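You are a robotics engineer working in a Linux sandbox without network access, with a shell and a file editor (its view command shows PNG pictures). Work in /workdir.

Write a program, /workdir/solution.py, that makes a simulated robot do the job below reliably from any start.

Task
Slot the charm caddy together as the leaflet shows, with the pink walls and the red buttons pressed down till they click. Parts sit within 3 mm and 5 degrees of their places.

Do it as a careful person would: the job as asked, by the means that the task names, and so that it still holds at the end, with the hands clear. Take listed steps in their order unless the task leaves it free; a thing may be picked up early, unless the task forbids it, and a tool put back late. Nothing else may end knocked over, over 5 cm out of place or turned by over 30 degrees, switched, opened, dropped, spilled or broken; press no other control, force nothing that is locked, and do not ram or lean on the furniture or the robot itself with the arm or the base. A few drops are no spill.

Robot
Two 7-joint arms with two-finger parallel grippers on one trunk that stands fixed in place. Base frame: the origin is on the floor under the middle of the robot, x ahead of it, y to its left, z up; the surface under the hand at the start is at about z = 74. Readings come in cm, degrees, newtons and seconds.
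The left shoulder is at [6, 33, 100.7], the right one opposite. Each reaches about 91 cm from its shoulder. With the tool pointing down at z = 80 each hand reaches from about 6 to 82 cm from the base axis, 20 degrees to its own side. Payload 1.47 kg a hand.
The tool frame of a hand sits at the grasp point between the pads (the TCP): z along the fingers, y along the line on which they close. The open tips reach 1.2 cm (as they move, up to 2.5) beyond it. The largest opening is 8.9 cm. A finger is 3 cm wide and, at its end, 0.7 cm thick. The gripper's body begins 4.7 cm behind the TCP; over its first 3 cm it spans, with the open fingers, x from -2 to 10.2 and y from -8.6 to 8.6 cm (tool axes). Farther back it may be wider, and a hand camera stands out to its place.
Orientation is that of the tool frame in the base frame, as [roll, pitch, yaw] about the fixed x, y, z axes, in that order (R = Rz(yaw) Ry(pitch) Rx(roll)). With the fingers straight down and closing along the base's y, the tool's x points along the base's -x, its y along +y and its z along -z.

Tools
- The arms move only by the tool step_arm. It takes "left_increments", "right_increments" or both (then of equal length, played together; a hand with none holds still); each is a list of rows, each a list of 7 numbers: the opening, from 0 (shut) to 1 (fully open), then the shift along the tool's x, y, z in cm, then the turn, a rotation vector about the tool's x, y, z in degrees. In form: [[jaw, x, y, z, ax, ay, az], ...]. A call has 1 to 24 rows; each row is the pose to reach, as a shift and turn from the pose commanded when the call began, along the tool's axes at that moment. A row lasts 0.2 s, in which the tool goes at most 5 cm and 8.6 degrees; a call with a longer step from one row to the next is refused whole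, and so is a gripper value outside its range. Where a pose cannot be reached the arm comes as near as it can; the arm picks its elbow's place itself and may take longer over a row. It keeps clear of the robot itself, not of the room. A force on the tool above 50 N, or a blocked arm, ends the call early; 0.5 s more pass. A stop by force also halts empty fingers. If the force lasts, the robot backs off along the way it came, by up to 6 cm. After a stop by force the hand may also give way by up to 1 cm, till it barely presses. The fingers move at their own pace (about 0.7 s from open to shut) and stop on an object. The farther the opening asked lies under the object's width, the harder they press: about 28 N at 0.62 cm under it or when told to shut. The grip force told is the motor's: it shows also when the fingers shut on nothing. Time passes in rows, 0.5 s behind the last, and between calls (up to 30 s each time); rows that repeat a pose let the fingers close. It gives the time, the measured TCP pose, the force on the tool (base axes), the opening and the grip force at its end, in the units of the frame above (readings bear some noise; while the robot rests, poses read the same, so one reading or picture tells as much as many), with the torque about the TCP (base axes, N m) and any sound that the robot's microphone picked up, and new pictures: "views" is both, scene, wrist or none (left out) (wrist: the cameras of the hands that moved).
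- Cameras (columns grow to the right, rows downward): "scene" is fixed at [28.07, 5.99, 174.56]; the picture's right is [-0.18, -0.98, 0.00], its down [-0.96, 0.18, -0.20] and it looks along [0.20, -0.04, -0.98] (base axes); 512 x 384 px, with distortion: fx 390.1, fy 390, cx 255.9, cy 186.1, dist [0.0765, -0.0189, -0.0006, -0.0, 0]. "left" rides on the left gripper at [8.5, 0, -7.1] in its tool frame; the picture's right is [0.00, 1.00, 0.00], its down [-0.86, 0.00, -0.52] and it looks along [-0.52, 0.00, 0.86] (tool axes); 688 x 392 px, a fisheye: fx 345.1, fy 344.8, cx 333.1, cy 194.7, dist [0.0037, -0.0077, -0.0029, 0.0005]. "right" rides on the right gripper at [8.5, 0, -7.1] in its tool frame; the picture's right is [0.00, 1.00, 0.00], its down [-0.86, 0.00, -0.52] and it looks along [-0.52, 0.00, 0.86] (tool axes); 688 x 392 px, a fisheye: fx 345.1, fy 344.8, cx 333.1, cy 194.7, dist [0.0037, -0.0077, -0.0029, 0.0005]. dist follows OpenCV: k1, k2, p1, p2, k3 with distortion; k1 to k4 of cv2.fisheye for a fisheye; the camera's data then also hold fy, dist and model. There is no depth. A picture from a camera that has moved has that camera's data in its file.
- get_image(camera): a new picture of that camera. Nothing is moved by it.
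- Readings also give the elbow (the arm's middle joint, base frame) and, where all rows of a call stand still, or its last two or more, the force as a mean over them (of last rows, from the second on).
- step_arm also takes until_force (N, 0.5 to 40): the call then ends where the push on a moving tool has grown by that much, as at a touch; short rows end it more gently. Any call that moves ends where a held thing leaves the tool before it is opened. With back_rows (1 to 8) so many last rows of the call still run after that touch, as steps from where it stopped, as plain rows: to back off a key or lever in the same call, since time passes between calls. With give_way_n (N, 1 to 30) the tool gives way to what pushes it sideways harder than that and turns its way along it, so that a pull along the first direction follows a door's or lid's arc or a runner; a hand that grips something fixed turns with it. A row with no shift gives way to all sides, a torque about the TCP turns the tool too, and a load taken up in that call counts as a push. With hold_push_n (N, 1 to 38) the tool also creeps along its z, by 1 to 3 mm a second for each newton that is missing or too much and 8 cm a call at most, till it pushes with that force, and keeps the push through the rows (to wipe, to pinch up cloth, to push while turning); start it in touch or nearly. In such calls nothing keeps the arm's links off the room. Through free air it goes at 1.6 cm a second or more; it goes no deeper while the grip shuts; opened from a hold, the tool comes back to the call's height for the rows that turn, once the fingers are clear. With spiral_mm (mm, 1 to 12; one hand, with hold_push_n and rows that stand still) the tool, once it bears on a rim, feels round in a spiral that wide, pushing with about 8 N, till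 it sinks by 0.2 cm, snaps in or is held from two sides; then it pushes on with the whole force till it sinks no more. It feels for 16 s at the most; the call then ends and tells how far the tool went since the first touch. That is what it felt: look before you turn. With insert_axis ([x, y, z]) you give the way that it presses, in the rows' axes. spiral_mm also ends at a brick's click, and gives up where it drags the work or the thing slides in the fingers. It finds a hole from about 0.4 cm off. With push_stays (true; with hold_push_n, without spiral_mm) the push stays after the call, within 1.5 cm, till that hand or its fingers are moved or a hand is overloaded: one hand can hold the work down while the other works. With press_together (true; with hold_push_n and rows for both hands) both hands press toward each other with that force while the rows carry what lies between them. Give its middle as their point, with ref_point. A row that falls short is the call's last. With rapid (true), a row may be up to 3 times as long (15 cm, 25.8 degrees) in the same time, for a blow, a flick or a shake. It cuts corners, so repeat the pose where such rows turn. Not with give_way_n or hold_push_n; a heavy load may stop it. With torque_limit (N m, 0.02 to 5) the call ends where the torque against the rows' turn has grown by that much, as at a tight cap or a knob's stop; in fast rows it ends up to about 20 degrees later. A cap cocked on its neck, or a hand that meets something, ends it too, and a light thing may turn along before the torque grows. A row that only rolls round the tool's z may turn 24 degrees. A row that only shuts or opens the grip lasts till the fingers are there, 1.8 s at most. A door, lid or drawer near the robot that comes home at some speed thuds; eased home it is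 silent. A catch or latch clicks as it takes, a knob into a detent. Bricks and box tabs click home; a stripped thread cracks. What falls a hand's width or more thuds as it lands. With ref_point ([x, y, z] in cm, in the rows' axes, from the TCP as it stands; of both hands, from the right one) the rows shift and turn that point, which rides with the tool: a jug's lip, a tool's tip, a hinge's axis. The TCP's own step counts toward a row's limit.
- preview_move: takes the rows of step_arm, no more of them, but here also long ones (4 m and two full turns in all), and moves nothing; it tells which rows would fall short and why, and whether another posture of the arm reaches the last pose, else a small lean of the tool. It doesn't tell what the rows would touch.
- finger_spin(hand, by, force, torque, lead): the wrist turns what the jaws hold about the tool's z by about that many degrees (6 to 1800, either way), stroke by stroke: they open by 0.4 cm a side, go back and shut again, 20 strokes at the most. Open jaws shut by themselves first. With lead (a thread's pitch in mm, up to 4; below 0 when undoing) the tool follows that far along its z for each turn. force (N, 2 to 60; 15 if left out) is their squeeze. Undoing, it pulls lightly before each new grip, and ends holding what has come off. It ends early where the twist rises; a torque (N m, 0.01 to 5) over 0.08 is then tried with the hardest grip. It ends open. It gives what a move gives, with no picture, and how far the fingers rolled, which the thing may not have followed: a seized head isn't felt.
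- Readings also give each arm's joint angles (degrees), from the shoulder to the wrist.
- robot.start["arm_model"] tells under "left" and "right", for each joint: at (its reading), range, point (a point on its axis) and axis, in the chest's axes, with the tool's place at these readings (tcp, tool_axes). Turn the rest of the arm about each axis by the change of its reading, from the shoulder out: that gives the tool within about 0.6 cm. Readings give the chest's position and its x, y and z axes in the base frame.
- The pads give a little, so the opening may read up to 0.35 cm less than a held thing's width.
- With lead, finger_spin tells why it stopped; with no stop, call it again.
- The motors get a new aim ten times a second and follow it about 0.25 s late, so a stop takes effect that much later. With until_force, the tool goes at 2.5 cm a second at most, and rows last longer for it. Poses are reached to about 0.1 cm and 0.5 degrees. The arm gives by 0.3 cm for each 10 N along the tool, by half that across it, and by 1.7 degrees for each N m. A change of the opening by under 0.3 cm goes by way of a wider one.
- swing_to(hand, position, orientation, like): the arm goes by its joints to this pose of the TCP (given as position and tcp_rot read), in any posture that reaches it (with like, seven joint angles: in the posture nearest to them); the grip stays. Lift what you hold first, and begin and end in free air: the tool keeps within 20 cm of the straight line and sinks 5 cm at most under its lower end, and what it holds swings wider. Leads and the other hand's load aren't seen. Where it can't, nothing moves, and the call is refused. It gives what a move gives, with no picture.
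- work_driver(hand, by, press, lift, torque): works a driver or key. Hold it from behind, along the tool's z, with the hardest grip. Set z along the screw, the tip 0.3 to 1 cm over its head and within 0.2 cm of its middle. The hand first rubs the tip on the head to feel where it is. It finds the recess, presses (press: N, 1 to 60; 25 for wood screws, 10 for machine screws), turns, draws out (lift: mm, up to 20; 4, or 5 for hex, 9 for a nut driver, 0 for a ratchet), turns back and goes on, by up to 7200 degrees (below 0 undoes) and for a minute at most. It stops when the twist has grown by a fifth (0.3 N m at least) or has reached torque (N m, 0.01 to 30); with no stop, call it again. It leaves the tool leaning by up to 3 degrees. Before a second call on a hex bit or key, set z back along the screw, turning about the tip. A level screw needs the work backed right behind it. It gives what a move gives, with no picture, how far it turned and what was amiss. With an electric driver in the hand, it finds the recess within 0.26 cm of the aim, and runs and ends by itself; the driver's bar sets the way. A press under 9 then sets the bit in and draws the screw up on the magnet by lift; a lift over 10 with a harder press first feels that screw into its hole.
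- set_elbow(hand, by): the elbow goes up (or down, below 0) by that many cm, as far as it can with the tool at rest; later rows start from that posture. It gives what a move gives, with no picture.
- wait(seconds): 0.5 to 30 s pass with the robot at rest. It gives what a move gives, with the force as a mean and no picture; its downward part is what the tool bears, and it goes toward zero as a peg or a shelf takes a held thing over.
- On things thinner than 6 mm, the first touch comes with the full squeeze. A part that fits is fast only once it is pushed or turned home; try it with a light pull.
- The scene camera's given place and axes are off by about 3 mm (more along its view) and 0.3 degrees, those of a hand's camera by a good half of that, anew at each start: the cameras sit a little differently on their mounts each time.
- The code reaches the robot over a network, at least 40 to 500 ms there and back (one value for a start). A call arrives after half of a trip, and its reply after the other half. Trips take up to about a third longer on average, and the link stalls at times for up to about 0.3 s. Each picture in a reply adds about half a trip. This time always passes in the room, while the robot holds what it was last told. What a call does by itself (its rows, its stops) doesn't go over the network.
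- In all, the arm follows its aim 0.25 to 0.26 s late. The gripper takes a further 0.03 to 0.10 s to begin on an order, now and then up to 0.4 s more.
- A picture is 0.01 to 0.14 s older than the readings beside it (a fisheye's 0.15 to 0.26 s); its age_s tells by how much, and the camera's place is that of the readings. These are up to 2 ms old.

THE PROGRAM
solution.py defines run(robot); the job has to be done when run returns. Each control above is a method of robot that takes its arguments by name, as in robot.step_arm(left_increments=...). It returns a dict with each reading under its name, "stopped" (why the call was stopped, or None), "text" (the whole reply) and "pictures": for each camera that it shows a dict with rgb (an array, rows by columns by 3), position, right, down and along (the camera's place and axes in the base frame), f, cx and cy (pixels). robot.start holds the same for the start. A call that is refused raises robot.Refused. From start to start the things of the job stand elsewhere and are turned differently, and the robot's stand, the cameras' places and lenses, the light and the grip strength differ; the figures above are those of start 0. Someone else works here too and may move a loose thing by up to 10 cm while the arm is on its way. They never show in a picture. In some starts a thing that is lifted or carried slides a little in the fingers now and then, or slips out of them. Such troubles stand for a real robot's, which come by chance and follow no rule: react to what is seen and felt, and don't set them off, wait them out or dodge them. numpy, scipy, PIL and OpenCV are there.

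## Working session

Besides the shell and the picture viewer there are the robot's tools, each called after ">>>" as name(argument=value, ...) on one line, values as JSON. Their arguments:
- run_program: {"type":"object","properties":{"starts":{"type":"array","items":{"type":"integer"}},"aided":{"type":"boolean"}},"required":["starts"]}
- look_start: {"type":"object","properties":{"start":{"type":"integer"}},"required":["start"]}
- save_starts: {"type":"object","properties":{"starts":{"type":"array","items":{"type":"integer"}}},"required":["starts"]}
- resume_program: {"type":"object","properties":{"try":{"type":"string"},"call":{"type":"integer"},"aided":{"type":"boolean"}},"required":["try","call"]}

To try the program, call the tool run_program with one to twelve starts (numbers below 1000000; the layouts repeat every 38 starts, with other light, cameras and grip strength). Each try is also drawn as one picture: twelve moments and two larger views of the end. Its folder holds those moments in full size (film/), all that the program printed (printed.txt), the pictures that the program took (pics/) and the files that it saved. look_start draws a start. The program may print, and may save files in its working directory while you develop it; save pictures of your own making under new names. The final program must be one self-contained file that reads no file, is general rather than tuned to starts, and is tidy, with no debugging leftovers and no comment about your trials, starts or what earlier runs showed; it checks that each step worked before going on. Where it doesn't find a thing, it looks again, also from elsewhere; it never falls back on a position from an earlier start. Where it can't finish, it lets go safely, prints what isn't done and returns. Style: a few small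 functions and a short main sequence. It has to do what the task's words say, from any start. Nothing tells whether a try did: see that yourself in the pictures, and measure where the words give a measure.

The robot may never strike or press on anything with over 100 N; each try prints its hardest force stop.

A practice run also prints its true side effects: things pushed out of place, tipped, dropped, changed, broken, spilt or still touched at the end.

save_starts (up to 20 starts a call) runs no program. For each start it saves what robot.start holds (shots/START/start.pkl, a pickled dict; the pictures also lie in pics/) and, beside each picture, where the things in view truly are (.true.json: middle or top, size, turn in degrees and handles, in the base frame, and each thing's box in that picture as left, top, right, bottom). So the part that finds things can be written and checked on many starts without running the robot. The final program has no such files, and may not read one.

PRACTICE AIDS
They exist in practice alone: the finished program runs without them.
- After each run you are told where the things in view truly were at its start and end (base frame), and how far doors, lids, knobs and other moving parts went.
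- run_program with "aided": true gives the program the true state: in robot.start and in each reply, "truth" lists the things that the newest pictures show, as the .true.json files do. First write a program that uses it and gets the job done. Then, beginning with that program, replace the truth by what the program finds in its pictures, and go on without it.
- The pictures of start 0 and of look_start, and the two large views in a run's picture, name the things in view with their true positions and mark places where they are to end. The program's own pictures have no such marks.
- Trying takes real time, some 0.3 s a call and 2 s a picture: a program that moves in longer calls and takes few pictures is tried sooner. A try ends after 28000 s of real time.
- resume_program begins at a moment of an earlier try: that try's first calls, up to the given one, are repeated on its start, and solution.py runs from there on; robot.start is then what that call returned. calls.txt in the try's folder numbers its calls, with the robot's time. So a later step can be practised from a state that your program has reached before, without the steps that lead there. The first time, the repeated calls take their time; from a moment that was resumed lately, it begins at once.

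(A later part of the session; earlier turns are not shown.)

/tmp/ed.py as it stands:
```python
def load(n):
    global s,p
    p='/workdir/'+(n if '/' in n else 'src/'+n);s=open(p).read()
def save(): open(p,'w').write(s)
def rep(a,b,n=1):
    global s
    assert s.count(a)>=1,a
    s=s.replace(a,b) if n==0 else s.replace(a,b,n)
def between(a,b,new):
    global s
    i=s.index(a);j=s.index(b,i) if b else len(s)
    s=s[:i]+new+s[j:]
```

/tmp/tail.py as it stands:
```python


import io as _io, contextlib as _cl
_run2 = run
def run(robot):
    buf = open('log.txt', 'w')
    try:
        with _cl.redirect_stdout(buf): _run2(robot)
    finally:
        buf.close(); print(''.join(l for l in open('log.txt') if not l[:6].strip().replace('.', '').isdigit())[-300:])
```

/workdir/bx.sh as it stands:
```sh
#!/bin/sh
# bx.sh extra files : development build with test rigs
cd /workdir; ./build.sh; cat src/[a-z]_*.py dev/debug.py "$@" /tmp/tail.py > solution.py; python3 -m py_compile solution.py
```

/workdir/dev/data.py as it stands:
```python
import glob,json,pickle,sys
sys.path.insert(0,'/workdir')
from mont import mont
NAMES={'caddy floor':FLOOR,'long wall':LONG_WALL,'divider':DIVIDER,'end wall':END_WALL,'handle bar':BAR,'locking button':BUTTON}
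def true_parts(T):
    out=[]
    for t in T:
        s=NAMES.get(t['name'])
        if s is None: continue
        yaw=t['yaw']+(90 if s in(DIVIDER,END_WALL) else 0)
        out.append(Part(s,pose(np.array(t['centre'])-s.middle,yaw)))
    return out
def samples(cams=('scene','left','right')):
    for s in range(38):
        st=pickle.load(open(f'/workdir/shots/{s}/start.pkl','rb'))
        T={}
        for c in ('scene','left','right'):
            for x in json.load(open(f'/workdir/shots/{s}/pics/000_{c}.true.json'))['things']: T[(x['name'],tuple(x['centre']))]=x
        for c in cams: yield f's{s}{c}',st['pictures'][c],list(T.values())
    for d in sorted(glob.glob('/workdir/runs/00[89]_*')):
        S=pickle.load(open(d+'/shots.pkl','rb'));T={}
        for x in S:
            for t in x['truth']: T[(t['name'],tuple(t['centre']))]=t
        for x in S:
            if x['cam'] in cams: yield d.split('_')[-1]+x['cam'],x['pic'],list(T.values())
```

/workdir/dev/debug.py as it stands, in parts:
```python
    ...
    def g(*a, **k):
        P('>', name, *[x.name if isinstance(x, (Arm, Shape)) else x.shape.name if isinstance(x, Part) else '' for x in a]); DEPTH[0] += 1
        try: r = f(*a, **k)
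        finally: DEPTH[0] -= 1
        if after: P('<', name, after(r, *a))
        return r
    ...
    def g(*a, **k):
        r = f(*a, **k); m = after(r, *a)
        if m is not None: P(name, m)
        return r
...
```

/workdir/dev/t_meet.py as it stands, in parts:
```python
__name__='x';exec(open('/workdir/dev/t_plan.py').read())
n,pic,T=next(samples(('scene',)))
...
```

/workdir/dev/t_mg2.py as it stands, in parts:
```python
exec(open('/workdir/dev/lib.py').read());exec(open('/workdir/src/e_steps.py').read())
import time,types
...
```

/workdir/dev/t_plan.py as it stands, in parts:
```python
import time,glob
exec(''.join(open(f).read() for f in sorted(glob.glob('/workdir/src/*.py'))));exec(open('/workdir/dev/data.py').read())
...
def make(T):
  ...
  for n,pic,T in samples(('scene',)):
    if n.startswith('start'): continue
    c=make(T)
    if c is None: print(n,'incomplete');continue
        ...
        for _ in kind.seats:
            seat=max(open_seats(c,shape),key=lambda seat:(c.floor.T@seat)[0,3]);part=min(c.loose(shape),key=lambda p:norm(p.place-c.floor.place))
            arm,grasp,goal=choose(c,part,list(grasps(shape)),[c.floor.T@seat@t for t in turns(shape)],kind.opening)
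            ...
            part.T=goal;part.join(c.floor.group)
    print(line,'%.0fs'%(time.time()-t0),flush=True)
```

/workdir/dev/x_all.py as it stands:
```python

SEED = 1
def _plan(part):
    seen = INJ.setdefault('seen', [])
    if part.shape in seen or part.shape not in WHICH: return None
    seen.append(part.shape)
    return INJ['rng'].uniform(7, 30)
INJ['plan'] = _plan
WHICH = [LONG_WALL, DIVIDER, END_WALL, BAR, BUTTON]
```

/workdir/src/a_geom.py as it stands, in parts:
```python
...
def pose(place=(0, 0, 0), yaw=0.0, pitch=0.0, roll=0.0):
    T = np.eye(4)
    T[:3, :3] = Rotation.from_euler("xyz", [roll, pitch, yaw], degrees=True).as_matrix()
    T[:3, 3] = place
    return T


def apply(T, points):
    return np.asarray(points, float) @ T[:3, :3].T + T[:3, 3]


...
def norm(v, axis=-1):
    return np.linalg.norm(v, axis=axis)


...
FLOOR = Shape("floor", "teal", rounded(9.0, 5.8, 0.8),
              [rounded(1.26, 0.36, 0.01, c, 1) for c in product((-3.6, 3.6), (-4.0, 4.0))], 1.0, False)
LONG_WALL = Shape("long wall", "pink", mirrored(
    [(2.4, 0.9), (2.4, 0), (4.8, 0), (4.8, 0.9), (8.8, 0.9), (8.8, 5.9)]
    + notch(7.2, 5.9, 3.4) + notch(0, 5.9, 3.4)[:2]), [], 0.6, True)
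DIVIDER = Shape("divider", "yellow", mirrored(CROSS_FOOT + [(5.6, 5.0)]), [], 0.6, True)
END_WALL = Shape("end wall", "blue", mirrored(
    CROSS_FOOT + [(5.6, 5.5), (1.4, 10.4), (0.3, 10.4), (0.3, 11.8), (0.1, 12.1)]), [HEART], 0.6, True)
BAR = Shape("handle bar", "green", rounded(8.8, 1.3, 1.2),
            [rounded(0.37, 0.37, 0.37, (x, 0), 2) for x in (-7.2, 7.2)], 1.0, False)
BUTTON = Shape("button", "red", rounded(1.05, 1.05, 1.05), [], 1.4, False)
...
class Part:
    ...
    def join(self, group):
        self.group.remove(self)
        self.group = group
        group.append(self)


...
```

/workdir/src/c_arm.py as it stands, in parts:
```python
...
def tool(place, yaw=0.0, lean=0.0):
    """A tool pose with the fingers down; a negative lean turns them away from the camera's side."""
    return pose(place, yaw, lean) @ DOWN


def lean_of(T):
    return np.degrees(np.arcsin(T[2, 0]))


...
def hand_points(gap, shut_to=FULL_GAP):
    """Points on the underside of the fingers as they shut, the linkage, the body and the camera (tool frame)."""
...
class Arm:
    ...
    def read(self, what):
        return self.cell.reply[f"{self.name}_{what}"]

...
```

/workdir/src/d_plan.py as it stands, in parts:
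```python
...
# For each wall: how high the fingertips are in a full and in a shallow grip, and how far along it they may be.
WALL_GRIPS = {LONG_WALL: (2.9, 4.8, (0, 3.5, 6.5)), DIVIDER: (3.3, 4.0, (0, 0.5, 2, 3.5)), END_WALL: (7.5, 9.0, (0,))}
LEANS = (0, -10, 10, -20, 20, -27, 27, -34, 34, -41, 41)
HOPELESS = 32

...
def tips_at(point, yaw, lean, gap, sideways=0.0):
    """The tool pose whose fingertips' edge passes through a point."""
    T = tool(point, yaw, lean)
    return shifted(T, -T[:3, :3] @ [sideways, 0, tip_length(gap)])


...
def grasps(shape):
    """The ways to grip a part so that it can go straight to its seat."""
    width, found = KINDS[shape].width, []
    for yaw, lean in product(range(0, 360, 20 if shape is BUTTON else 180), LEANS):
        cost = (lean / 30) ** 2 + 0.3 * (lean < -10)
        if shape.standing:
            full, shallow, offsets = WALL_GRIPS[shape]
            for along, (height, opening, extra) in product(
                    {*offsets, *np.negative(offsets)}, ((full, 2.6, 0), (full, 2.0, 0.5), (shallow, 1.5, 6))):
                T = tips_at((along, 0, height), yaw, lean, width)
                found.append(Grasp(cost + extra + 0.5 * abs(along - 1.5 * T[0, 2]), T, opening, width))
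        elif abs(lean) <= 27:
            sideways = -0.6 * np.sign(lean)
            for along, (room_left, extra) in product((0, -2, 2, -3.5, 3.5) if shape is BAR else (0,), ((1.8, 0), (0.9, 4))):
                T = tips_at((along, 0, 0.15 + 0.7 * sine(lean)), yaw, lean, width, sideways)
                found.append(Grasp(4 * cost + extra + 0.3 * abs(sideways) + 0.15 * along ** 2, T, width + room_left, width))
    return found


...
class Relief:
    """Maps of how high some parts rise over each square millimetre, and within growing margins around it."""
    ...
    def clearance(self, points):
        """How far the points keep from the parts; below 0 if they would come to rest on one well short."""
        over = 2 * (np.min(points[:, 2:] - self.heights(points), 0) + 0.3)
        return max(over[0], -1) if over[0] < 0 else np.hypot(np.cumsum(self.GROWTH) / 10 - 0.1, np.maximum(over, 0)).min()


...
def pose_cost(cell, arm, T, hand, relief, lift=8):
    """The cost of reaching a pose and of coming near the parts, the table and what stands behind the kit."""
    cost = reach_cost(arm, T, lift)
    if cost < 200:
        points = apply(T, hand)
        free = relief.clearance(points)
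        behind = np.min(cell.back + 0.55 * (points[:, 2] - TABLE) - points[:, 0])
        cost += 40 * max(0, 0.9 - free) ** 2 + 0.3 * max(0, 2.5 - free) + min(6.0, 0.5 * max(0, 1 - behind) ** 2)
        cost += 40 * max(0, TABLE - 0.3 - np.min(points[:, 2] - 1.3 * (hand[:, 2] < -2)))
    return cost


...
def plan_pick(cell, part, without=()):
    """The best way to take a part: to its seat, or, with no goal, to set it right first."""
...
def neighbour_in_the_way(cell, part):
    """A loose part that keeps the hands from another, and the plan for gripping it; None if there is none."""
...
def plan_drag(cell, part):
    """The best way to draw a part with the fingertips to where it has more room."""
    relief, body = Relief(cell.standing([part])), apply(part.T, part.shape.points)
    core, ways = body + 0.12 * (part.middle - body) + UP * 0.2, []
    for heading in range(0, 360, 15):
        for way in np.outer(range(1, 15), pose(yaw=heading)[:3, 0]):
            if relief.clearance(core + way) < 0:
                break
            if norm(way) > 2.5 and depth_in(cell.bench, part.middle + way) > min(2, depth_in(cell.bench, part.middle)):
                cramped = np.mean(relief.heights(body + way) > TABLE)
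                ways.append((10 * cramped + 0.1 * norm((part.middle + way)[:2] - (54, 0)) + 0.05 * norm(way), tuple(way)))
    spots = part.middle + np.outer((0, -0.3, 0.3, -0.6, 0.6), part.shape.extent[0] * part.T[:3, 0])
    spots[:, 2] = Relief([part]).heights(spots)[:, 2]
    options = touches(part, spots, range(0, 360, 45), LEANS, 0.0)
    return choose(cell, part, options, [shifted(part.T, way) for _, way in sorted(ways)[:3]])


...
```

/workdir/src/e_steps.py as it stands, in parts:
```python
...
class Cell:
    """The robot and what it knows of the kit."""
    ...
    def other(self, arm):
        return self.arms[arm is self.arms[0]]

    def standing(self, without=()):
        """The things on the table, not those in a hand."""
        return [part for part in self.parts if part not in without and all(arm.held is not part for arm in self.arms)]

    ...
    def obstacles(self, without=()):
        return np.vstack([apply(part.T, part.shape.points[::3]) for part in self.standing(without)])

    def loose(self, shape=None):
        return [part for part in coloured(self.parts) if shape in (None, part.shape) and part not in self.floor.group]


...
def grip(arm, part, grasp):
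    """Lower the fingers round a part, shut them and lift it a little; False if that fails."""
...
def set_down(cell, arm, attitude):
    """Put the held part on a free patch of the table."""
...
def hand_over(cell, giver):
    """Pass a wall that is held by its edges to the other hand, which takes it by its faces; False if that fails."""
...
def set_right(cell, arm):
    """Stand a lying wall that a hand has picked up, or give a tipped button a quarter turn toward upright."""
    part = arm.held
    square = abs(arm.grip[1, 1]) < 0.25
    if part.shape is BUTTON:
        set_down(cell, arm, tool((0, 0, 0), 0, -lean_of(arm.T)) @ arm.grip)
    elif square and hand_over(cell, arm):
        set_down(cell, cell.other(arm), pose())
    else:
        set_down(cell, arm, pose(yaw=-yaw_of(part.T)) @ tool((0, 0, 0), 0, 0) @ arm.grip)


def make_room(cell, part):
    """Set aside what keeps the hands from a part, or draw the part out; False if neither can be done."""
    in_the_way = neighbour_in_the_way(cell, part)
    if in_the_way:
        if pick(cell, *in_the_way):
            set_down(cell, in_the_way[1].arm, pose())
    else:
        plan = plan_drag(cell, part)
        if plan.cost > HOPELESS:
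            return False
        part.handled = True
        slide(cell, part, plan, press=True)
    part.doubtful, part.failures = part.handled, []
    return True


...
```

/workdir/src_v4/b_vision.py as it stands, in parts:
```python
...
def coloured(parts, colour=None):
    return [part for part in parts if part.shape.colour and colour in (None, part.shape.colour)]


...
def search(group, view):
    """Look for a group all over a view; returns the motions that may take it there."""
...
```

```bash
cd /workdir && python3 - <<'E'
exec(open('/tmp/ed.py').read())
load('e_steps.py')
between('    part = arm.held\n    square','def make_room','''    normal = arm.grip[:3, 1]
    if arm.held.shape is BUTTON:
        set_down(cell, arm, tool((0, 0, 0), 0, -lean_of(arm.T)) @ arm.grip)
    elif abs(normal[1]) < 0.25 and hand_over(cell, arm):
        set_down(cell, cell.other(arm), pose())
    else:
        set_down(cell, arm, tool((0, 0, 0), 0, np.degrees(np.arctan(-normal[0] / normal[2]))) @ arm.grip)


''')
save()
load('dev/t_plan.py')
between("            seat=max(open_seats","    print(line","""            part=min(c.loose(shape),key=lambda p:norm(p.place-c.floor.place));pl=plan_pick(c,part);g=pl.grasp
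            line+=' |%s%s %.0f l%.0f a%.1f o%.1f'%(shape.name[0],pl.arm.name[0],pl.cost,lean_of(g.T),apply(g.T,(0,0,2.5))[0],g.opening)
            part.T=pl.goal;part.join(c.floor.group)
""")
rep("    if n.startswith('start'): continue\n","    if n.startswith('start') or (len(sys.argv)>1 and n[1:-6] not in sys.argv[1:]): continue\n")
rep("import time,glob","import time,glob,sys")
save()
E
cat > /tmp/t1.py <<'E'
__name__='x';exec(open('/workdir/dev/t_plan.py').read())
n,pic,T=next(samples(('scene',)));print(n);c=make(T);p=c.loose(DIVIDER)[0]
t0=time.time();R=Relief(c.standing([p]));print(time.time()-t0,len(hand_points(2.0,0.6)))
for lean in (0,10,20,27,34,41):
    print(lean,[['%.2f'%R.clearance(apply(p.T@tips_at((a,0,h),0,lean,.6),hand_points(o,.6))) for a in (0,.5,1,2,3.5)] for h,o in ((3.3,2.0),(4.0,1.5))])
E
python3 /tmp/t1.py; time python3 dev/t_plan.py 0 1 4 7 14 36
```

```text
s0scene
0.14835000038146973 1224
0 [['-1.00', '-1.00', '-1.00', '-1.00', '0.36'], ['-1.00', '-1.00', '-1.00', '-0.37', '0.66']]
10 [['-1.00', '-1.00', '-1.00', '-0.15', '1.15'], ['-1.00', '-0.55', '-0.62', '0.60', '1.75']]
20 [['-1.00', '-1.00', '-0.11', '0.90', '1.80'], ['-0.28', '0.20', '0.60', '1.30', '2.16']]
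27 [['-1.00', '-0.09', '0.40', '1.13', '1.80'], ['0.20', '0.46', '0.92', '1.80', '2.40']]
34 [['-0.60', '0.25', '0.80', '1.34', '1.92'], ['0.40', '0.90', '1.30', '1.80', '2.40']]
41 [['0.20', '0.46', '0.93', '1.63', '1.63'], ['0.76', '1.12', '1.46', '1.98', '2.40']]
s10 (70,-6,-68)->(58,-12,-68) [10.1  0.2] |ll 7 l34 a0.0 o2.6 |ll 191 l34 a0.0 o2.6 |dr 12 l27 a-0.5 o1.5 |er 0 l0 a0.0 o2.6 |er 0 l0 a0.0 o2.6 |hl 1 l0 a2.0 o4.4 |br 2 l-10 a-0.1 o3.9 |bl 0 l0 a0.0 o3.9 2s
s11 (66,9,89)->(62,6,104) [2.2 0.2] |ll 0 l0 a0.0 o2.6 |ll 0 l0 a0.0 o2.6 |dl 9 l34 a-0.5 o1.5 |er 0 l0 a0.0 o2.6 |er 0 l10 a0.0 o2.6 |hl 0 l0 a0.0 o4.4 |bl 0 l0 a0.0 o3.9 |bl 1 l0 a0.0 o3.9 3s
s12 (64,12,-90)->(54,3,-105) [2.2 0. ] |ll 0 l0 a0.0 o2.6 |ll 0 l0 a0.0 o2.6 |dr 10 l34 a-0.5 o1.5 |er 0 l0 a0.0 o2.6 |er 0 l10 a0.0 o2.6 |hl 0 l0 a0.0 o4.4 |bl 1 l0 a0.0 o3.9 |bl 1 l10 a-0.5 o3.9 2s
s13 (59,7,-90)->(59,7,-90) [0.5 0.5] |ll 0 l0 a0.0 o2.6 |ll 0 l0 a0.0 o2.6 |dl 10 l34 a-0.5 o1.5 |er 0 l10 a0.0 o2.6 |er 0 l0 a0.0 o2.6 |hl 0 l0 a0.0 o4.4 |bl 1 l-10 a0.6 o3.9 |br 0 l0 a0.0 o3.9 2s
s14 (62,-0,-98)->(62,-0,-98) [0.5 0.5] |ll 0 l0 a0.0 o2.6 |ll 0 l0 a0.0 o2.6 |dr 12 l34 a-0.5 o1.5 |er 0 l10 a0.0 o2.6 |er 0 l0 a0.0 o2.6 |hl 0 l0 a0.0 o4.4 |bl 1 l0 a0.0 o3.9 |br 0 l0 a0.0 o3.9 2s
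s15 (64,8,120)->(64,8,120) [0.5 0.5] |ll 0 l0 a0.0 o2.6 |ll 0 l0 a0.0 o2.6 |dl 9 l34 a-0.5 o1.5 |er 0 l10 a0.0 o2.6 |er 0 l10 a0.0 o2.6 |hl 0 l0 a0.0 o4.4 |br 1 l10 a0.3 o3.9 |br 2 l20 a-0.1 o3.9 3s
s16 (62,-7,-71)->(62,-7,-71) [0.2 0.2] |ll 0 l-10 a0.0 o2.6 |ll 0 l0 a0.0 o2.6 |dr 12 l27 a-0.5 o1.5 |er 0 l0 a0.0 o2.6 |er 0 l0 a0.0 o2.6 |hr 0 l0 a0.0 o4.4 |br 0 l0 a0.0 o3.9 |br 0 l0 a0.0 o3.9 2s
s17 (66,2,-179)->(63,2,106) [4.8 0.3] |ll 0 l0 a0.0 o2.6 |ll 0 l0 a0.0 o2.6 |dr 11 l34 a-0.5 o1.5 |er 0 l0 a0.0 o2.6 |er 0 l0 a0.0 o2.6 |hl 0 l0 a0.0 o4.4 |br 1 l0 a0.0 o3.9 |bl 1 l0 a0.0 o3.9 2s
s18 (56,12,18)->(54,6,-12) [5.2 0. ] |ll 0 l0 a0.0 o2.6 |ll 0 l0 a0.0 o2.6 |dl 9 l34 a-0.5 o1.5 |er 0 l0 a0.0 o2.6 |er 0 l0 a0.0 o2.6 |hl 0 l0 a0.0 o4.4 |br 0 l0 a0.0 o3.9 |br 0 l0 a0.0 o3.9 3s
s19 (66,6,-109)->(62,6,-79) [5.7 0.2] |ll 0 l0 a0.0 o2.6 |ll 0 l0 a0.0 o2.6 |dr 9 l34 a-0.5 o1.5 |er 0 l10 a0.0 o2.6 |er 0 l-10 a0.0 o2.6 |hl 0 l0 a0.0 o4.4 |bl 0 l0 a0.0 o3.9 |bl 1 l0 a0.0 o3.9 2s
real	0m23.883s
user	0m27.391s
sys	0m1.521s
```

```bash
cd /workdir && sed -i 's/DIVIDER: (3.3, 4.0, (0, 0.5, 2, 3.5))/DIVIDER: (3.3, 4.0, (0, 1, 2, 3.5))/; s/(shallow, 1.5, 6)/(shallow, 1.5, 9)/' src/d_plan.py && sed -i 's/n\[1:-6\]/n[1:-5]/' dev/t_plan.py && python3 dev/t_plan.py | sed 's/ a0.0//g; s/ a-0.0//g; s/ o2.6//g; s/ o3.9//g; s/ o4.4//g; s/ 0 l0//g; s/ l0//g' | cut -c1-150
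```

```text
s0 (64,3,169)->(64,3,169) [1.1 1.1] |ll |ll |dl 14 l41 o1.5 |er 1 l20 |er |hl |bl 1 l10 a0.5 |bl 3s
s1 (69,4,117)->(62,2,117) [2.5 0. ] |ll |ll |dr 15 l27 a-1.0 o1.5 |er |er |hl |br |br 2s
s2 (62,4,-32)->(62,4,-32) [0.2 0.2] |ll |ll |dr 15 l27 a-1.0 o1.5 |er 0 l10 |er |hl |bl 1 l10 a-0.5 |br 2s
s3 (61,2,96)->(61,2,96) [0.2 0.2] |ll |ll |dr 15 l-20 a1.0 o1.5 |er |er |hl |br 1 |bl 1 3s
s4 (60,3,-99)->(60,3,-99) [0.2 0.2] |ll |ll |dr 16 l27 a-1.0 o1.5 |er 0 l10 |er |hl |bl 1 |br 3s
s5 (60,8,-53)->(60,8,-53) [0.5 0.5] |ll |ll |dl 13 l41 o1.5 |er |er |hl |bl |bl 1 3s
s6 (59,11,-7)->(59,11,-7) [1.1 1.1] |ll |ll |dl 14 l41 o1.5 |el |er |hl |bl |br 1 l-10 a-0.5 3s
s7 (62,-2,-89)->(62,-2,-89) [0.5 0.5] |ll |ll 3 l-10 |dr 15 l27 a-1.0 o1.5 |er |er |hl |bl 2 l20 a0.1 |br 1 2s
s8 (58,-5,-2)->(58,-5,-2) [0. 0.] |ll |ll |dr 16 l27 a-1.0 o1.5 |er |er |hl |br 1 |br 2s
s9 (60,5,-61)->(57,4,-61) [0.2 0. ] |ll |ll |dl 13 l41 o1.5 |er |er |hl 1 a2.0 |bl 1 |br 2s
s10 (70,-6,-68)->(58,-12,-68) [10.1  0.2] |ll 7 l34 |ll 191 l34 |dr 16 l27 a-1.0 o1.5 |er |er |hl 1 a2.0 |br 2 l-10 a-0.1 |bl 2s
s11 (66,9,89)->(62,6,104) [2.2 0.2] |ll |ll |dl 14 l41 o1.5 |er |er 0 l10 |hl |bl |bl 1 2s
s12 (64,12,-90)->(54,3,-105) [2.2 0. ] |ll |ll |dr 15 l27 a-1.0 o1.5 |er |er 0 l10 |hl |bl 1 |bl 1 l10 a-0.5 2s
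s13 (59,7,-90)->(59,7,-90) [0.5 0.5] |ll |ll |dr 15 l20 a-1.0 o1.5 |er 0 l10 |er |hl |bl 1 l-10 a0.6 |br 2s
s14 (62,-0,-98)->(62,-0,-98) [0.5 0.5] |ll |ll |dr 15 l20 a-1.0 o1.5 |er 0 l10 |er |hl |bl 1 |br 2s
s15 (64,8,120)->(64,8,120) [0.5 0.5] |ll |ll |dl 14 l41 o1.5 |er 0 l10 |er 0 l10 |hl |br 1 l10 a0.3 |br 2 l20 a-0.1 4s
s16 (62,-7,-71)->(62,-7,-71) [0.2 0.2] |ll 0 l-10 |ll |dr 15 l27 a-1.0 o1.5 |er |er |hr |br |br 2s
s17 (66,2,-179)->(63,2,106) [4.8 0.3] |ll |ll |dr 15 l20 a-1.0 o1.5 |er |er |hl |br 1 |bl 1 3s
s18 (56,12,18)->(54,6,-12) [5.2 0. ] |ll |ll |dl 15 l41 o1.5 |er |er |hl |br |br 3s
s19 (66,6,-109)->(62,6,-79) [5.7 0.2] |ll |ll |dr 15 l27 a-1.0 o1.5 |er 0 l10 |er 0 l-10 |hl |bl |bl 1 3s
s20 (60,4,-10)->(60,4,-10) [1. 1.] |ll |ll |dl 16 l27 a-1.0 o1.5 |er 0 l10 |er |hl |br 1 l-10 a0.5 |br 2 l20 a0.1 3s
s21 (55,-4,94)->(55,-4,94) [0. 0.] |ll |ll |dl 14 l41 o1.5 |er |er |hl |br |br 1s
s22 (73,9,-36)->(62,12,-51) [5.8 0.5] |ll 1 l10 |ll 135 l27 a-3.5 |dl 13 l41 o1.5 |er 0 l10 |er 0 l10 |hl |bl 1 |br 1 l10 a-0.5 2s
s23 (63,1,84)->(63,1,84) [0.8 0.8] |ll |ll |dr 15 l20 a-1.0 o1.5 |er 0 l10 |er |hl |bl 1 |br 1s
s24 (51,8,-92)->(51,8,-92) [0. 0.] |ll |ll |dl 14 l-41 o1.5 |er |er |hl |bl |br 1s
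s25 (65,14,2)->(54,4,77) [28.6  0. ] |ll |ll |dr 13 l41 o1.5 |er 0 l-10 |er |hl |br 1 |bl 2s
s26 (65,14,-94)->(64,12,-79) [5.  1.7] |ll |ll |dr 15 l27 a-1.0 o1.5 |er 0 l10 |er 1 l27 |hl 1 |bl |bl 2s
s27 (74,-6,79)->(57,2,79) [132.1   0. ] |ll |ll |dr 14 l-41 o1.5 |er |er |hl |bl 1 |br 1 2s
s28 (65,17,118)->(56,12,103) [1.9 0.2] |ll |ll |dr 15 l27 a-1.0 o1.5 |er |er 0 l10 |hl |bl 1 |bl 1 3s
s29 (58,-6,20)->(58,-6,20) [0.2 0.2] |ll |ll |dr 15 l27 a-1.0 o1.5 |er |er |hl |br 1 |br 2s
s30 (68,1,178)->(66,4,118) [10.3  1. ] |ll |ll |dl 13 l41 o1.5 |er 0 l10 |er 0 l10 |hl |br 1 l10 a0.3 |bl 2s
s31 (66,-4,-13)->(58,-3,-13) [2.1 0. ] |ll |lr 10 l41 a6.5 |dr 13 l41 o1.5 |er 0 l10 |er |hl |bl 1 l10 a0.6 |br 2s
s32 (52,1,-98)->(52,1,-98) [0. 0.] |ll |ll |dr 15 l-20 a1.0 o1.5 |er |er |hl |br |br 1 l10 a0.6 3s
s33 (67,1,-75)->(63,4,-75) [2.5 0.2] |ll |ll |dl 14 l41 o1.5 |er |er 0 l10 |hl |br |br 1 l10 a0.5 2s
s34 (60,13,161)->(60,13,161) [1.2 1.2] |ll |ll |dl 13 l41 o1.5 |el |er |hl 1 a2.0 |bl |bl 1 2s
s35 (62,7,-38)->(62,7,-38) [0.2 0.2] |ll |ll |dl 14 l41 o1.5 |er 0 l10 |er |hl |bl 1 |br 2s
s36 (68,-10,-78)->(63,-9,-48) [3.4 0.5] |ll 0 l10 |ll 0 l10 |dr 15 l20 a-1.0 o1.5 |er |er |hl 1 l10 a0.6 |br |br 1 l-10 a-0.6 1s
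s37 (58,8,-86)->(58,8,-86) [0.2 0.2] |ll |ll |dr 15 l27 a-1.0 o1.5 |er |er 0 l10 |hl |br |bl 1 3s
```

```bash
cd /workdir && sed -i 's/DIVIDER: (3.3, 4.0, (0, 1, 2, 3.5))/DIVIDER: (3.6, 4.1, (0, 0.7, 2, 3.5))/; s/(shallow, 1.5, 9)/(shallow, 1.5, 12)/' src/d_plan.py && python3 dev/t_plan.py 0 1 2 3 5 6 8 13 21 24 25 27 34 | grep -o -E "^s[0-9]+|\|d[^|]*" | paste -s | fold -w 200
cat > dev/t_rec.py <<'E'
# plans for parts that really fell in earlier runs
__name__='x';exec(open('/workdir/dev/t_plan.py').read())
SH={s.name:s for s in (FLOOR,LONG_WALL,DIVIDER,END_WALL,BAR,BUTTON)}
import re
def d(pl,p): return 'none' if pl.arm is None else '%s cost %.0f lean %.0f open %.1f in %s %s'%(pl.arm.name,pl.cost,lean_of(p.T@pl.grasp.T),pl.grasp.opening,pl.grasp.T[:3,3],'right' if pl.goal is None else (pl.goal-p.T)[:3,3])
for run in sys.argv[1:]:
    S=pickle.load(open(run+'/shots.pkl','rb'));L=open(run+'/log.txt').read().split('\n');last=None
    for k,l in enumerate(L):
        if '< locate' not in l: continue
        mid=np.array(re.search(r'\[(.*?)\]',l).group(1).split(),float)
        if last is not None and norm(mid-last)<1: continue
        last=mid
        nxt=[x for x in L[k:] if ' pic ' in x]
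        if not nxt: continue
        s=S[int(nxt[0].split()[2])];c=Cell(Rb)
        for p,(n,T,ab) in zip(c.parts,s['parts']): p.T,p.above=T,ab
        for j in s['placed'][1:]: c.parts[j].join(c.floor.group)
        p=min(coloured(c.parts),key=lambda p:norm(p.middle-mid))
        if norm(p.middle-mid)>1 or p in c.floor.group: continue
        p.join([]);p.handled=True
        c.back=82;c.bench=cv2.convexHull(np.vstack([c.obstacles()[:,:2],[(40,-20),(40,30)]]).astype(np.float32))
        t0=time.time();pl=plan_pick(c,p)
        print(run[5:],p.shape.name,p.middle,'tilt %.0f'%np.degrees(np.arccos(p.T[2,2])),d(pl,p),'%.0fs'%(time.time()-t0))
        if pl.cost>HOPELESS:
            t0=time.time();nb=neighbour_in_the_way(c,p)
            print('     neighbour',nb and (nb[0].shape.name,nb[0].place,d(nb[1],nb[0])),'drag',d(plan_drag(c,p),p),'%.0fs'%(time.time()-t0))
E
python3 dev/t_rec.py runs/015* runs/014_start7
```

```text
s0	|dr 15 l27 a-0.7 o1.5 	s1	|dr 13 l27 a-0.7 o2.0 	s2	|dr 16 l27 a-0.7 o1.5 	s3	|dl 14 l27 a-0.7 o2.0 	s5	|dl 15 l41 a0.0 o2.0 	s6	|dr 14 l-27 a0.7 o2.0 	s8	
|dr 15 l-27 a0.7 o1.5 	s13	|dr 13 l27 a-0.7 o2.0 	s21	|dr 15 l27 a-0.7 o1.5 	s24	|dr 14 l27 a-0.7 o2.0 	s25	|dr 16 l41 a0.0 o1.5 	s27	|dr 14 l-27 a0.7 o2.0 	s34	|dr 15 l
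27 a-0.7 o1.5 
015_start12 long wall [68.3 31.6 79.8] tilt 1 left cost 0 lean 0 open 2.6 in [0.  0.  5.4] [-10.7 -30.   -2.7] 0s
015_start12 long wall [71.  33.7 78.3] tilt 61 left cost 33 lean -10 open 6.7 in [7.9 0.9 3.9] right 0s
     neighbour ('long wall', array([73.9, 32.7, 75.2]), 'left cost 16 lean 0 open 1.5 in [0.  0.  7.3] [0. 0. 0.]') drag left cost 0 lean 0 open 0.0 in [-0.   2.6  4.4] [-9.5 -5.5  0. ] 1s
015_start13 long wall [58.8 28.5 79.8] tilt 1 left cost 0 lean 0 open 2.6 in [0.  0.  5.4] [  4.1 -21.5  -2.8] 0s
015_start13 divider [63.2 -5.3 74.2] tilt 90 right cost 153 lean 0 open 7.0 in [3.2 2.1 2.5] right 1s
     neighbour None drag none 2s
015_start14 divider [ 63.4 -20.4  79.4] tilt 7 right cost 146 lean 0 open 2.6 in [0.  0.  6.1] [-0.7 20.1 -1.9] 0s
     neighbour ('end wall', array([ 62.7, -19.8,  75.2]), 'right cost 0 lean 0 open 2.6 in [ 0.  0. 10.] [0. 0. 0.]') drag right cost 21 lean 10 open 0.0 in [-3.4  1.   7.6] [-6.4 -6.4  0. ] 1s
015_start15 long wall [62.5 31.5 78. ] tilt 1 left cost 32 lean 0 open 1.5 in [0.  0.  7.3] [  4.5 -21.4  -0.9] 1s
     neighbour ('long wall', array([65. , 31.6, 75.2]), 'left cost 23 lean 0 open 1.5 in [0.  0.  7.3] [0. 0. 0.]') drag none 1s
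014_start7 long wall [74.8 19.5 78. ] tilt 0 left cost 4 lean 0 open 2.6 in [0.  0.  5.4] [-16.5 -20.9  -1. ] 0s
```

```bash
cd /workdir && sed -i 's/(shallow, 1.5, 12)/(shallow, 1.5, 8)/; s/40 \* max(0, 0.9 - free) \*\* 2/25 * max(0, 0.8 - free) ** 2/; s/^HOPELESS = 32/HOPELESS = 25/; s/body + 0.12 \* (part.middle/body + 0.25 * (part.middle/; s/for heading in range(0, 360, 15)/for heading in range(0, 360, 10)/' src/d_plan.py && python3 dev/t_plan.py 0 1 2 3 5 6 8 13 21 24 25 27 34 | grep -o -E "^s[0-9]+|\|d[^|]*" | paste -s | fold -w 200; python3 dev/t_rec.py runs/015*
```

```text
s0	|dl 8 l34 a-0.7 o2.0 	s1	|dr 7 l27 a-0.7 o2.0 	s2	|dr 8 l27 a-0.7 o2.0 	s3	|dl 8 l27 a-0.7 o2.0 	s5	|dl 8 l34 a-0.7 o2.0 	s6	|dr 8 l-27 a0.7 o2.0 	s8	
|dr 11 l-27 a0.7 o2.0 	s13	|dr 7 l27 a-0.7 o2.0 	s21	|dl 8 l34 a-0.7 o2.0 	s24	|dr 8 l27 a-0.7 o2.0 	s25	|dr 9 l34 a-0.7 o2.6 	s27	|dr 8 l-27 a0.7 o2.0 	s34	|dl 8 l3
4 a-0.7 o2.0 
015_start12 long wall [68.3 31.6 79.8] tilt 1 left cost 0 lean 0 open 2.6 in [0.  0.  5.4] [-10.7 -30.   -2.7] 0s
015_start12 long wall [71.  33.7 78.3] tilt 61 left cost 22 lean -10 open 6.7 in [7.9 0.9 3.9] right 0s
015_start13 long wall [58.8 28.5 79.8] tilt 1 left cost 0 lean 0 open 2.6 in [0.  0.  5.4] [  4.1 -21.5  -2.8] 0s
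015_start13 divider [63.2 -5.3 74.2] tilt 90 right cost 90 lean 0 open 7.0 in [3.2 2.1 2.5] right 1s
     neighbour None drag right cost 1 lean -10 open 0.0 in [-1.6  3.   2.9] [-13.8  -2.4   0. ] 1s
015_start14 divider [ 63.4 -20.4  79.4] tilt 7 right cost 82 lean 0 open 2.6 in [0.  0.  6.1] [-0.7 20.1 -1.9] 0s
     neighbour ('end wall', array([ 62.7, -19.8,  75.2]), 'right cost 0 lean 0 open 2.6 in [ 0.  0. 10.] [0. 0. 0.]') drag right cost 10 lean 10 open 0.0 in [-3.4  1.   7.6] [-8.7 -5.   0. ] 1s
015_start15 long wall [62.5 31.5 78. ] tilt 1 left cost 18 lean 0 open 1.5 in [0.  0.  7.3] [  4.5 -21.4  -0.9] 0s
```

```bash
cd /workdir && ./bx.sh dev/inject.py dev/x_all.py && echo ok
```

```text
ok
```

>>> run_program(starts=[12,13,14,15], aided=true)

```text
start 12: the program ran to its end; ended at 983 s after 346 calls; force stops 0; side effects: none; picture: runs/016_start12/film.png
truly, at the start (base frame, cm): caddy floor middle [64.0, 12.0, 74.5], turned -90.0 degrees; divider middle [70.4, -8.7, 77.7], turned -63.0 degrees; end wall middle [72.7, -13.2, 81.3], turned -63.0 degrees; end wall middle [68.1, -4.3, 81.3], turned -63.0 degrees; handle bar middle [54.6, 28.6, 74.5], turned -20.0 degrees; long wall middle [69.0, 32.4, 78.1], turned -87.0 degrees; long wall middle [74.0, 32.7, 78.1], turned -87.0 degrees; locking button middle [47.2, 14.0, 74.7], turned -28.0 degrees; locking button middle [75.9, 13.8, 74.7], turned 105.0 degrees; address label middle [62.3, 55.5, 81.5], turned -90.0 degrees; slotted block middle [71.5, 32.5, 75.5], turned -87.0 degrees; label feeder middle [66.1, 55.5, 77.7], turned -90.0 degrees; flower head middle [58.1, -52.7, 74.6], turned -59.0 degrees; flower head middle [58.2, -44.0, 74.6], turned 3.0 degrees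; flower head middle [67.2, -52.3, 74.6], turned 34.0 degrees; flower head middle [67.0, -44.2, 74.6], turned -90.0 degrees
truly, at the end (base frame, cm): caddy floor middle [54.1, 3.1, 74.5], turned -115.0 degrees; divider middle [70.4, -8.7, 77.7], turned -63.0 degrees; end wall middle [72.7, -13.2, 81.3], turned -63.0 degrees; end wall middle [68.1, -4.3, 81.3], turned -63.0 degrees; handle bar middle [54.6, 28.6, 74.5], turned -20.0 degrees; long wall middle [71.7, 32.6, 78.0], turned -87.0 degrees; long wall middle [73.4, 32.6, 78.2], turned -87.0 degrees; locking button middle [47.2, 14.0, 74.7], turned -28.0 degrees; locking button middle [75.9, 13.8, 74.7], turned 105.0 degrees; flower head middle [58.2, -44.0, 74.6], turned 3.0 degrees; address label middle [62.3, 55.5, 81.5], turned -90.0 degrees; flower head middle [58.1, -52.7, 74.6], turned -59.0 degrees; label feeder middle [66.1, 55.5, 77.7], turned -90.0 degrees
Not finished: the long wall could not be fitted. Still to be fitted: long wall, long wall, divider, end wall, end wall, handle bar, button, button.
cpu 175 s, pictures 97

start 13: the program ran to its end; ended at 1762 s after 704 calls; force stops 0; side effects: none; picture: runs/016_start13/film.png
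truly, at the start (base frame, cm): caddy floor middle [59.0, 7.0, 74.5], turned -90.0 degrees; divider middle [65.4, -14.9, 77.7], turned -80.0 degrees; end wall middle [66.2, -19.8, 81.3], turned -80.0 degrees; end wall middle [64.5, -10.0, 81.3], turned -80.0 degrees; handle bar middle [42.6, 2.0, 74.5], turned 118.0 degrees; long wall middle [58.3, 31.1, 78.1], turned -91.0 degrees; long wall middle [63.3, 31.1, 78.1], turned -91.0 degrees; locking button middle [48.3, -23.0, 74.7], turned 176.0 degrees; locking button middle [72.0, 9.2, 74.7], turned -109.0 degrees; flower head middle [53.1, -57.7, 74.6], turned -59.0 degrees; slotted block middle [60.8, 31.1, 75.5], turned -91.0 degrees; flower head middle [53.2, -49.0, 74.6], turned 3.0 degrees; flower head middle [62.2, -57.3, 74.6], turned 34.0 degrees; address label middle [57.3, 50.5, 81.5], turned -90.0 degrees; flower head middle [62.0, -49.2, 74.6], turned -90.0 degrees; leaf collar middle [71.0, -65.0, 74.7], turned -78.0 degrees
truly, at the end (base frame, cm): caddy floor middle [59.2, 7.4, 74.5], turned -90.0 degrees; divider middle [59.2, 7.4, 77.5], turned -91.0 degrees; end wall middle [59.2, 14.6, 81.1], turned -90.0 degrees; end wall middle [59.1, 0.2, 81.1], turned -91.0 degrees; handle bar middle [59.1, 7.4, 86.0], turned 90.0 degrees; long wall middle [63.2, 7.4, 77.1], turned 90.0 degrees; long wall middle [55.2, 7.4, 77.0], turned -90.0 degrees; locking button middle [59.1, 0.2, 87.2], turned -156.0 degrees; locking button middle [59.2, 14.6, 87.2], turned -162.0 degrees; address label middle [57.3, 50.5, 81.5], turned -90.0 degrees; flower head middle [53.2, -49.0, 74.6], turned 3.0 degrees; flower head middle [53.1, -57.7, 74.6], turned -59.0 degrees; label feeder middle [61.1, 50.5, 77.7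], turned -90.0 degrees; slotted block middle [60.9, 31.1, 75.5], turned -90.0 degrees; flower head middle [62.2, -40.6, 74.6], turned -28.0 degrees; flower head middle [62.0, -49.2, 74.6], turned -90.0 degrees
cpu 280 s, pictures 187

start 14: the program ran to its end; ended at 1878 s after 739 calls; force stops 0; side effects: none; picture: runs/016_start14/film.png
truly, at the start (base frame, cm): caddy floor middle [62.4, -0.4, 74.5], turned -98.0 degrees; divider middle [63.7, -24.8, 77.7], turned -82.0 degrees; end wall middle [64.4, -29.7, 81.3], turned -82.0 degrees; end wall middle [62.9, -19.8, 81.3], turned -82.0 degrees; handle bar middle [45.0, 3.9, 74.5], turned -142.0 degrees; long wall middle [64.2, 21.1, 78.1], turned -113.0 degrees; long wall middle [68.8, 19.2, 78.1], turned -113.0 degrees; locking button middle [38.5, -12.2, 74.7], turned -71.0 degrees; locking button middle [43.3, -10.2, 74.7], turned -32.0 degrees; slotted block middle [66.5, 20.2, 75.5], turned -113.0 degrees; address label middle [57.3, 40.5, 81.5], turned -90.0 degrees; slotted block middle [63.7, -24.8, 75.5], turned 8.0 degrees; label feeder middle [61.1, 40.5, 77.7], turned -90.0 degrees
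truly, at the end (base frame, cm): caddy floor middle [62.9, -0.3, 74.5], turned -100.0 degrees; divider middle [62.9, -0.3, 77.5], turned 80.0 degrees; end wall middle [61.8, -7.4, 81.1], turned -99.0 degrees; end wall middle [64.1, 6.8, 81.1], turned 81.0 degrees; handle bar middle [63.0, -0.3, 86.0], turned -100.0 degrees; long wall middle [59.0, 0.3, 77.1], turned -99.0 degrees; long wall middle [66.9, -1.0, 77.1], turned -100.0 degrees; locking button middle [61.8, -7.3, 87.2], turned -46.0 degrees; locking button middle [64.1, 6.8, 87.2], turned -16.0 degrees; address label middle [57.3, 40.5, 81.5], turned -90.0 degrees; label feeder middle [61.1, 40.5, 77.7], turned -90.0 degrees; blue tape gun middle [54.9, 55.4, 76.9], turned 10.0 degrees; flower head middle [53.2, -58.9, 74.6], turned 3.0 degrees; flower head middle [62.2, -50.5, 74.6], turned -28.0 degrees; flower head middle [53.2, -67.6, 74.6], turned -59.0 degrees; brown carton right bottom flap middle [45.2, 73.5, 74.4], turned to -0.0 degrees (shut 90.0, open 0.0)
truly, parts that move: brown carton right bottom flap turns from 90 (shut) to 0 (open) degrees: -0 at the start, -0 to -0 on the way, -0 at the end
solution.py:1632: RuntimeWarning: invalid value encountered in arccos
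  _post('find_fallen', lambda r, p, *a: '%s %s tilt %.0f %s' % (r, p.middle, np.degrees(np.arccos(p.T[2, 2])), terr(p)))
cpu 329 s, pictures 189

start 15: the program ran to its end; ended at 2083 s after 759 calls; force stops 0; side effects: none; picture: runs/016_start15/film.png
truly, at the start (base frame, cm): caddy floor middle [63.5, 8.1, 74.5], turned 120.0 degrees; divider middle [69.1, -12.4, 77.7], turned -100.0 degrees; end wall middle [68.2, -17.3, 81.3], turned -100.0 degrees; end wall middle [70.0, -7.5, 81.3], turned -100.0 degrees; handle bar middle [47.6, 33.0, 74.5], turned 114.0 degrees; long wall middle [60.1, 30.7, 78.1], turned -80.0 degrees; long wall middle [65.0, 31.6, 78.1], turned -80.0 degrees; locking button middle [43.6, -3.7, 74.7], turned 117.0 degrees; locking button middle [80.3, -20.3, 74.7], turned 66.0 degrees; slotted block middle [62.5, 31.2, 75.5], turned -80.0 degrees; address label middle [62.3, 50.5, 81.5], turned -90.0 degrees; label feeder middle [66.1, 50.5, 77.7], turned -90.0 degrees; flower head middle [58.1, -57.7, 74.6], turned -59.0 degrees; flower head middle [58.2, -49.0, 74.6], turned 3.0 degrees; flower head middle [67.2, -57.3, 74.6], turned 34.0 degrees; flower head middle [67.0, -49.2, 74.6], turned -90.0 degrees
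truly, at the end (base frame, cm): caddy floor middle [61.9, 8.5, 74.5], turned 128.0 degrees; divider middle [61.9, 8.5, 77.5], turned -52.0 degrees; end wall middle [67.8, -18.8, 81.3], turned -105.0 degrees; end wall middle [73.3, -1.7, 75.4], turned 71.0 degrees; handle bar middle [47.6, 33.0, 74.5], turned 114.0 degrees; long wall middle [65.0, 11.0, 77.1], turned -52.0 degrees; long wall middle [58.7, 6.0, 77.1], turned -52.0 degrees; locking button middle [43.6, -3.7, 74.7], turned 117.0 degrees; locking button middle [80.3, -20.3, 74.7], turned 66.0 degrees; address label middle [62.3, 50.5, 81.5], turned -90.0 degrees; flower head middle [58.2, -49.0, 74.6], turned 3.0 degrees; flower head middle [58.1, -57.7, 74.6], turned -59.0 degrees; slotted block middle [62.8, 31.2, 75.5], turned -79.0 degrees; label feeder middle [66.1, 50.5, 77.7], turned -90.0 degrees; flower head middle [67.2, -40.6, 74.6], turned -28.0 degrees
Not finished: the end wall could not be fitted. Still to be fitted: end wall, end wall, handle bar, button, button.
cpu 395 s, pictures 208
```

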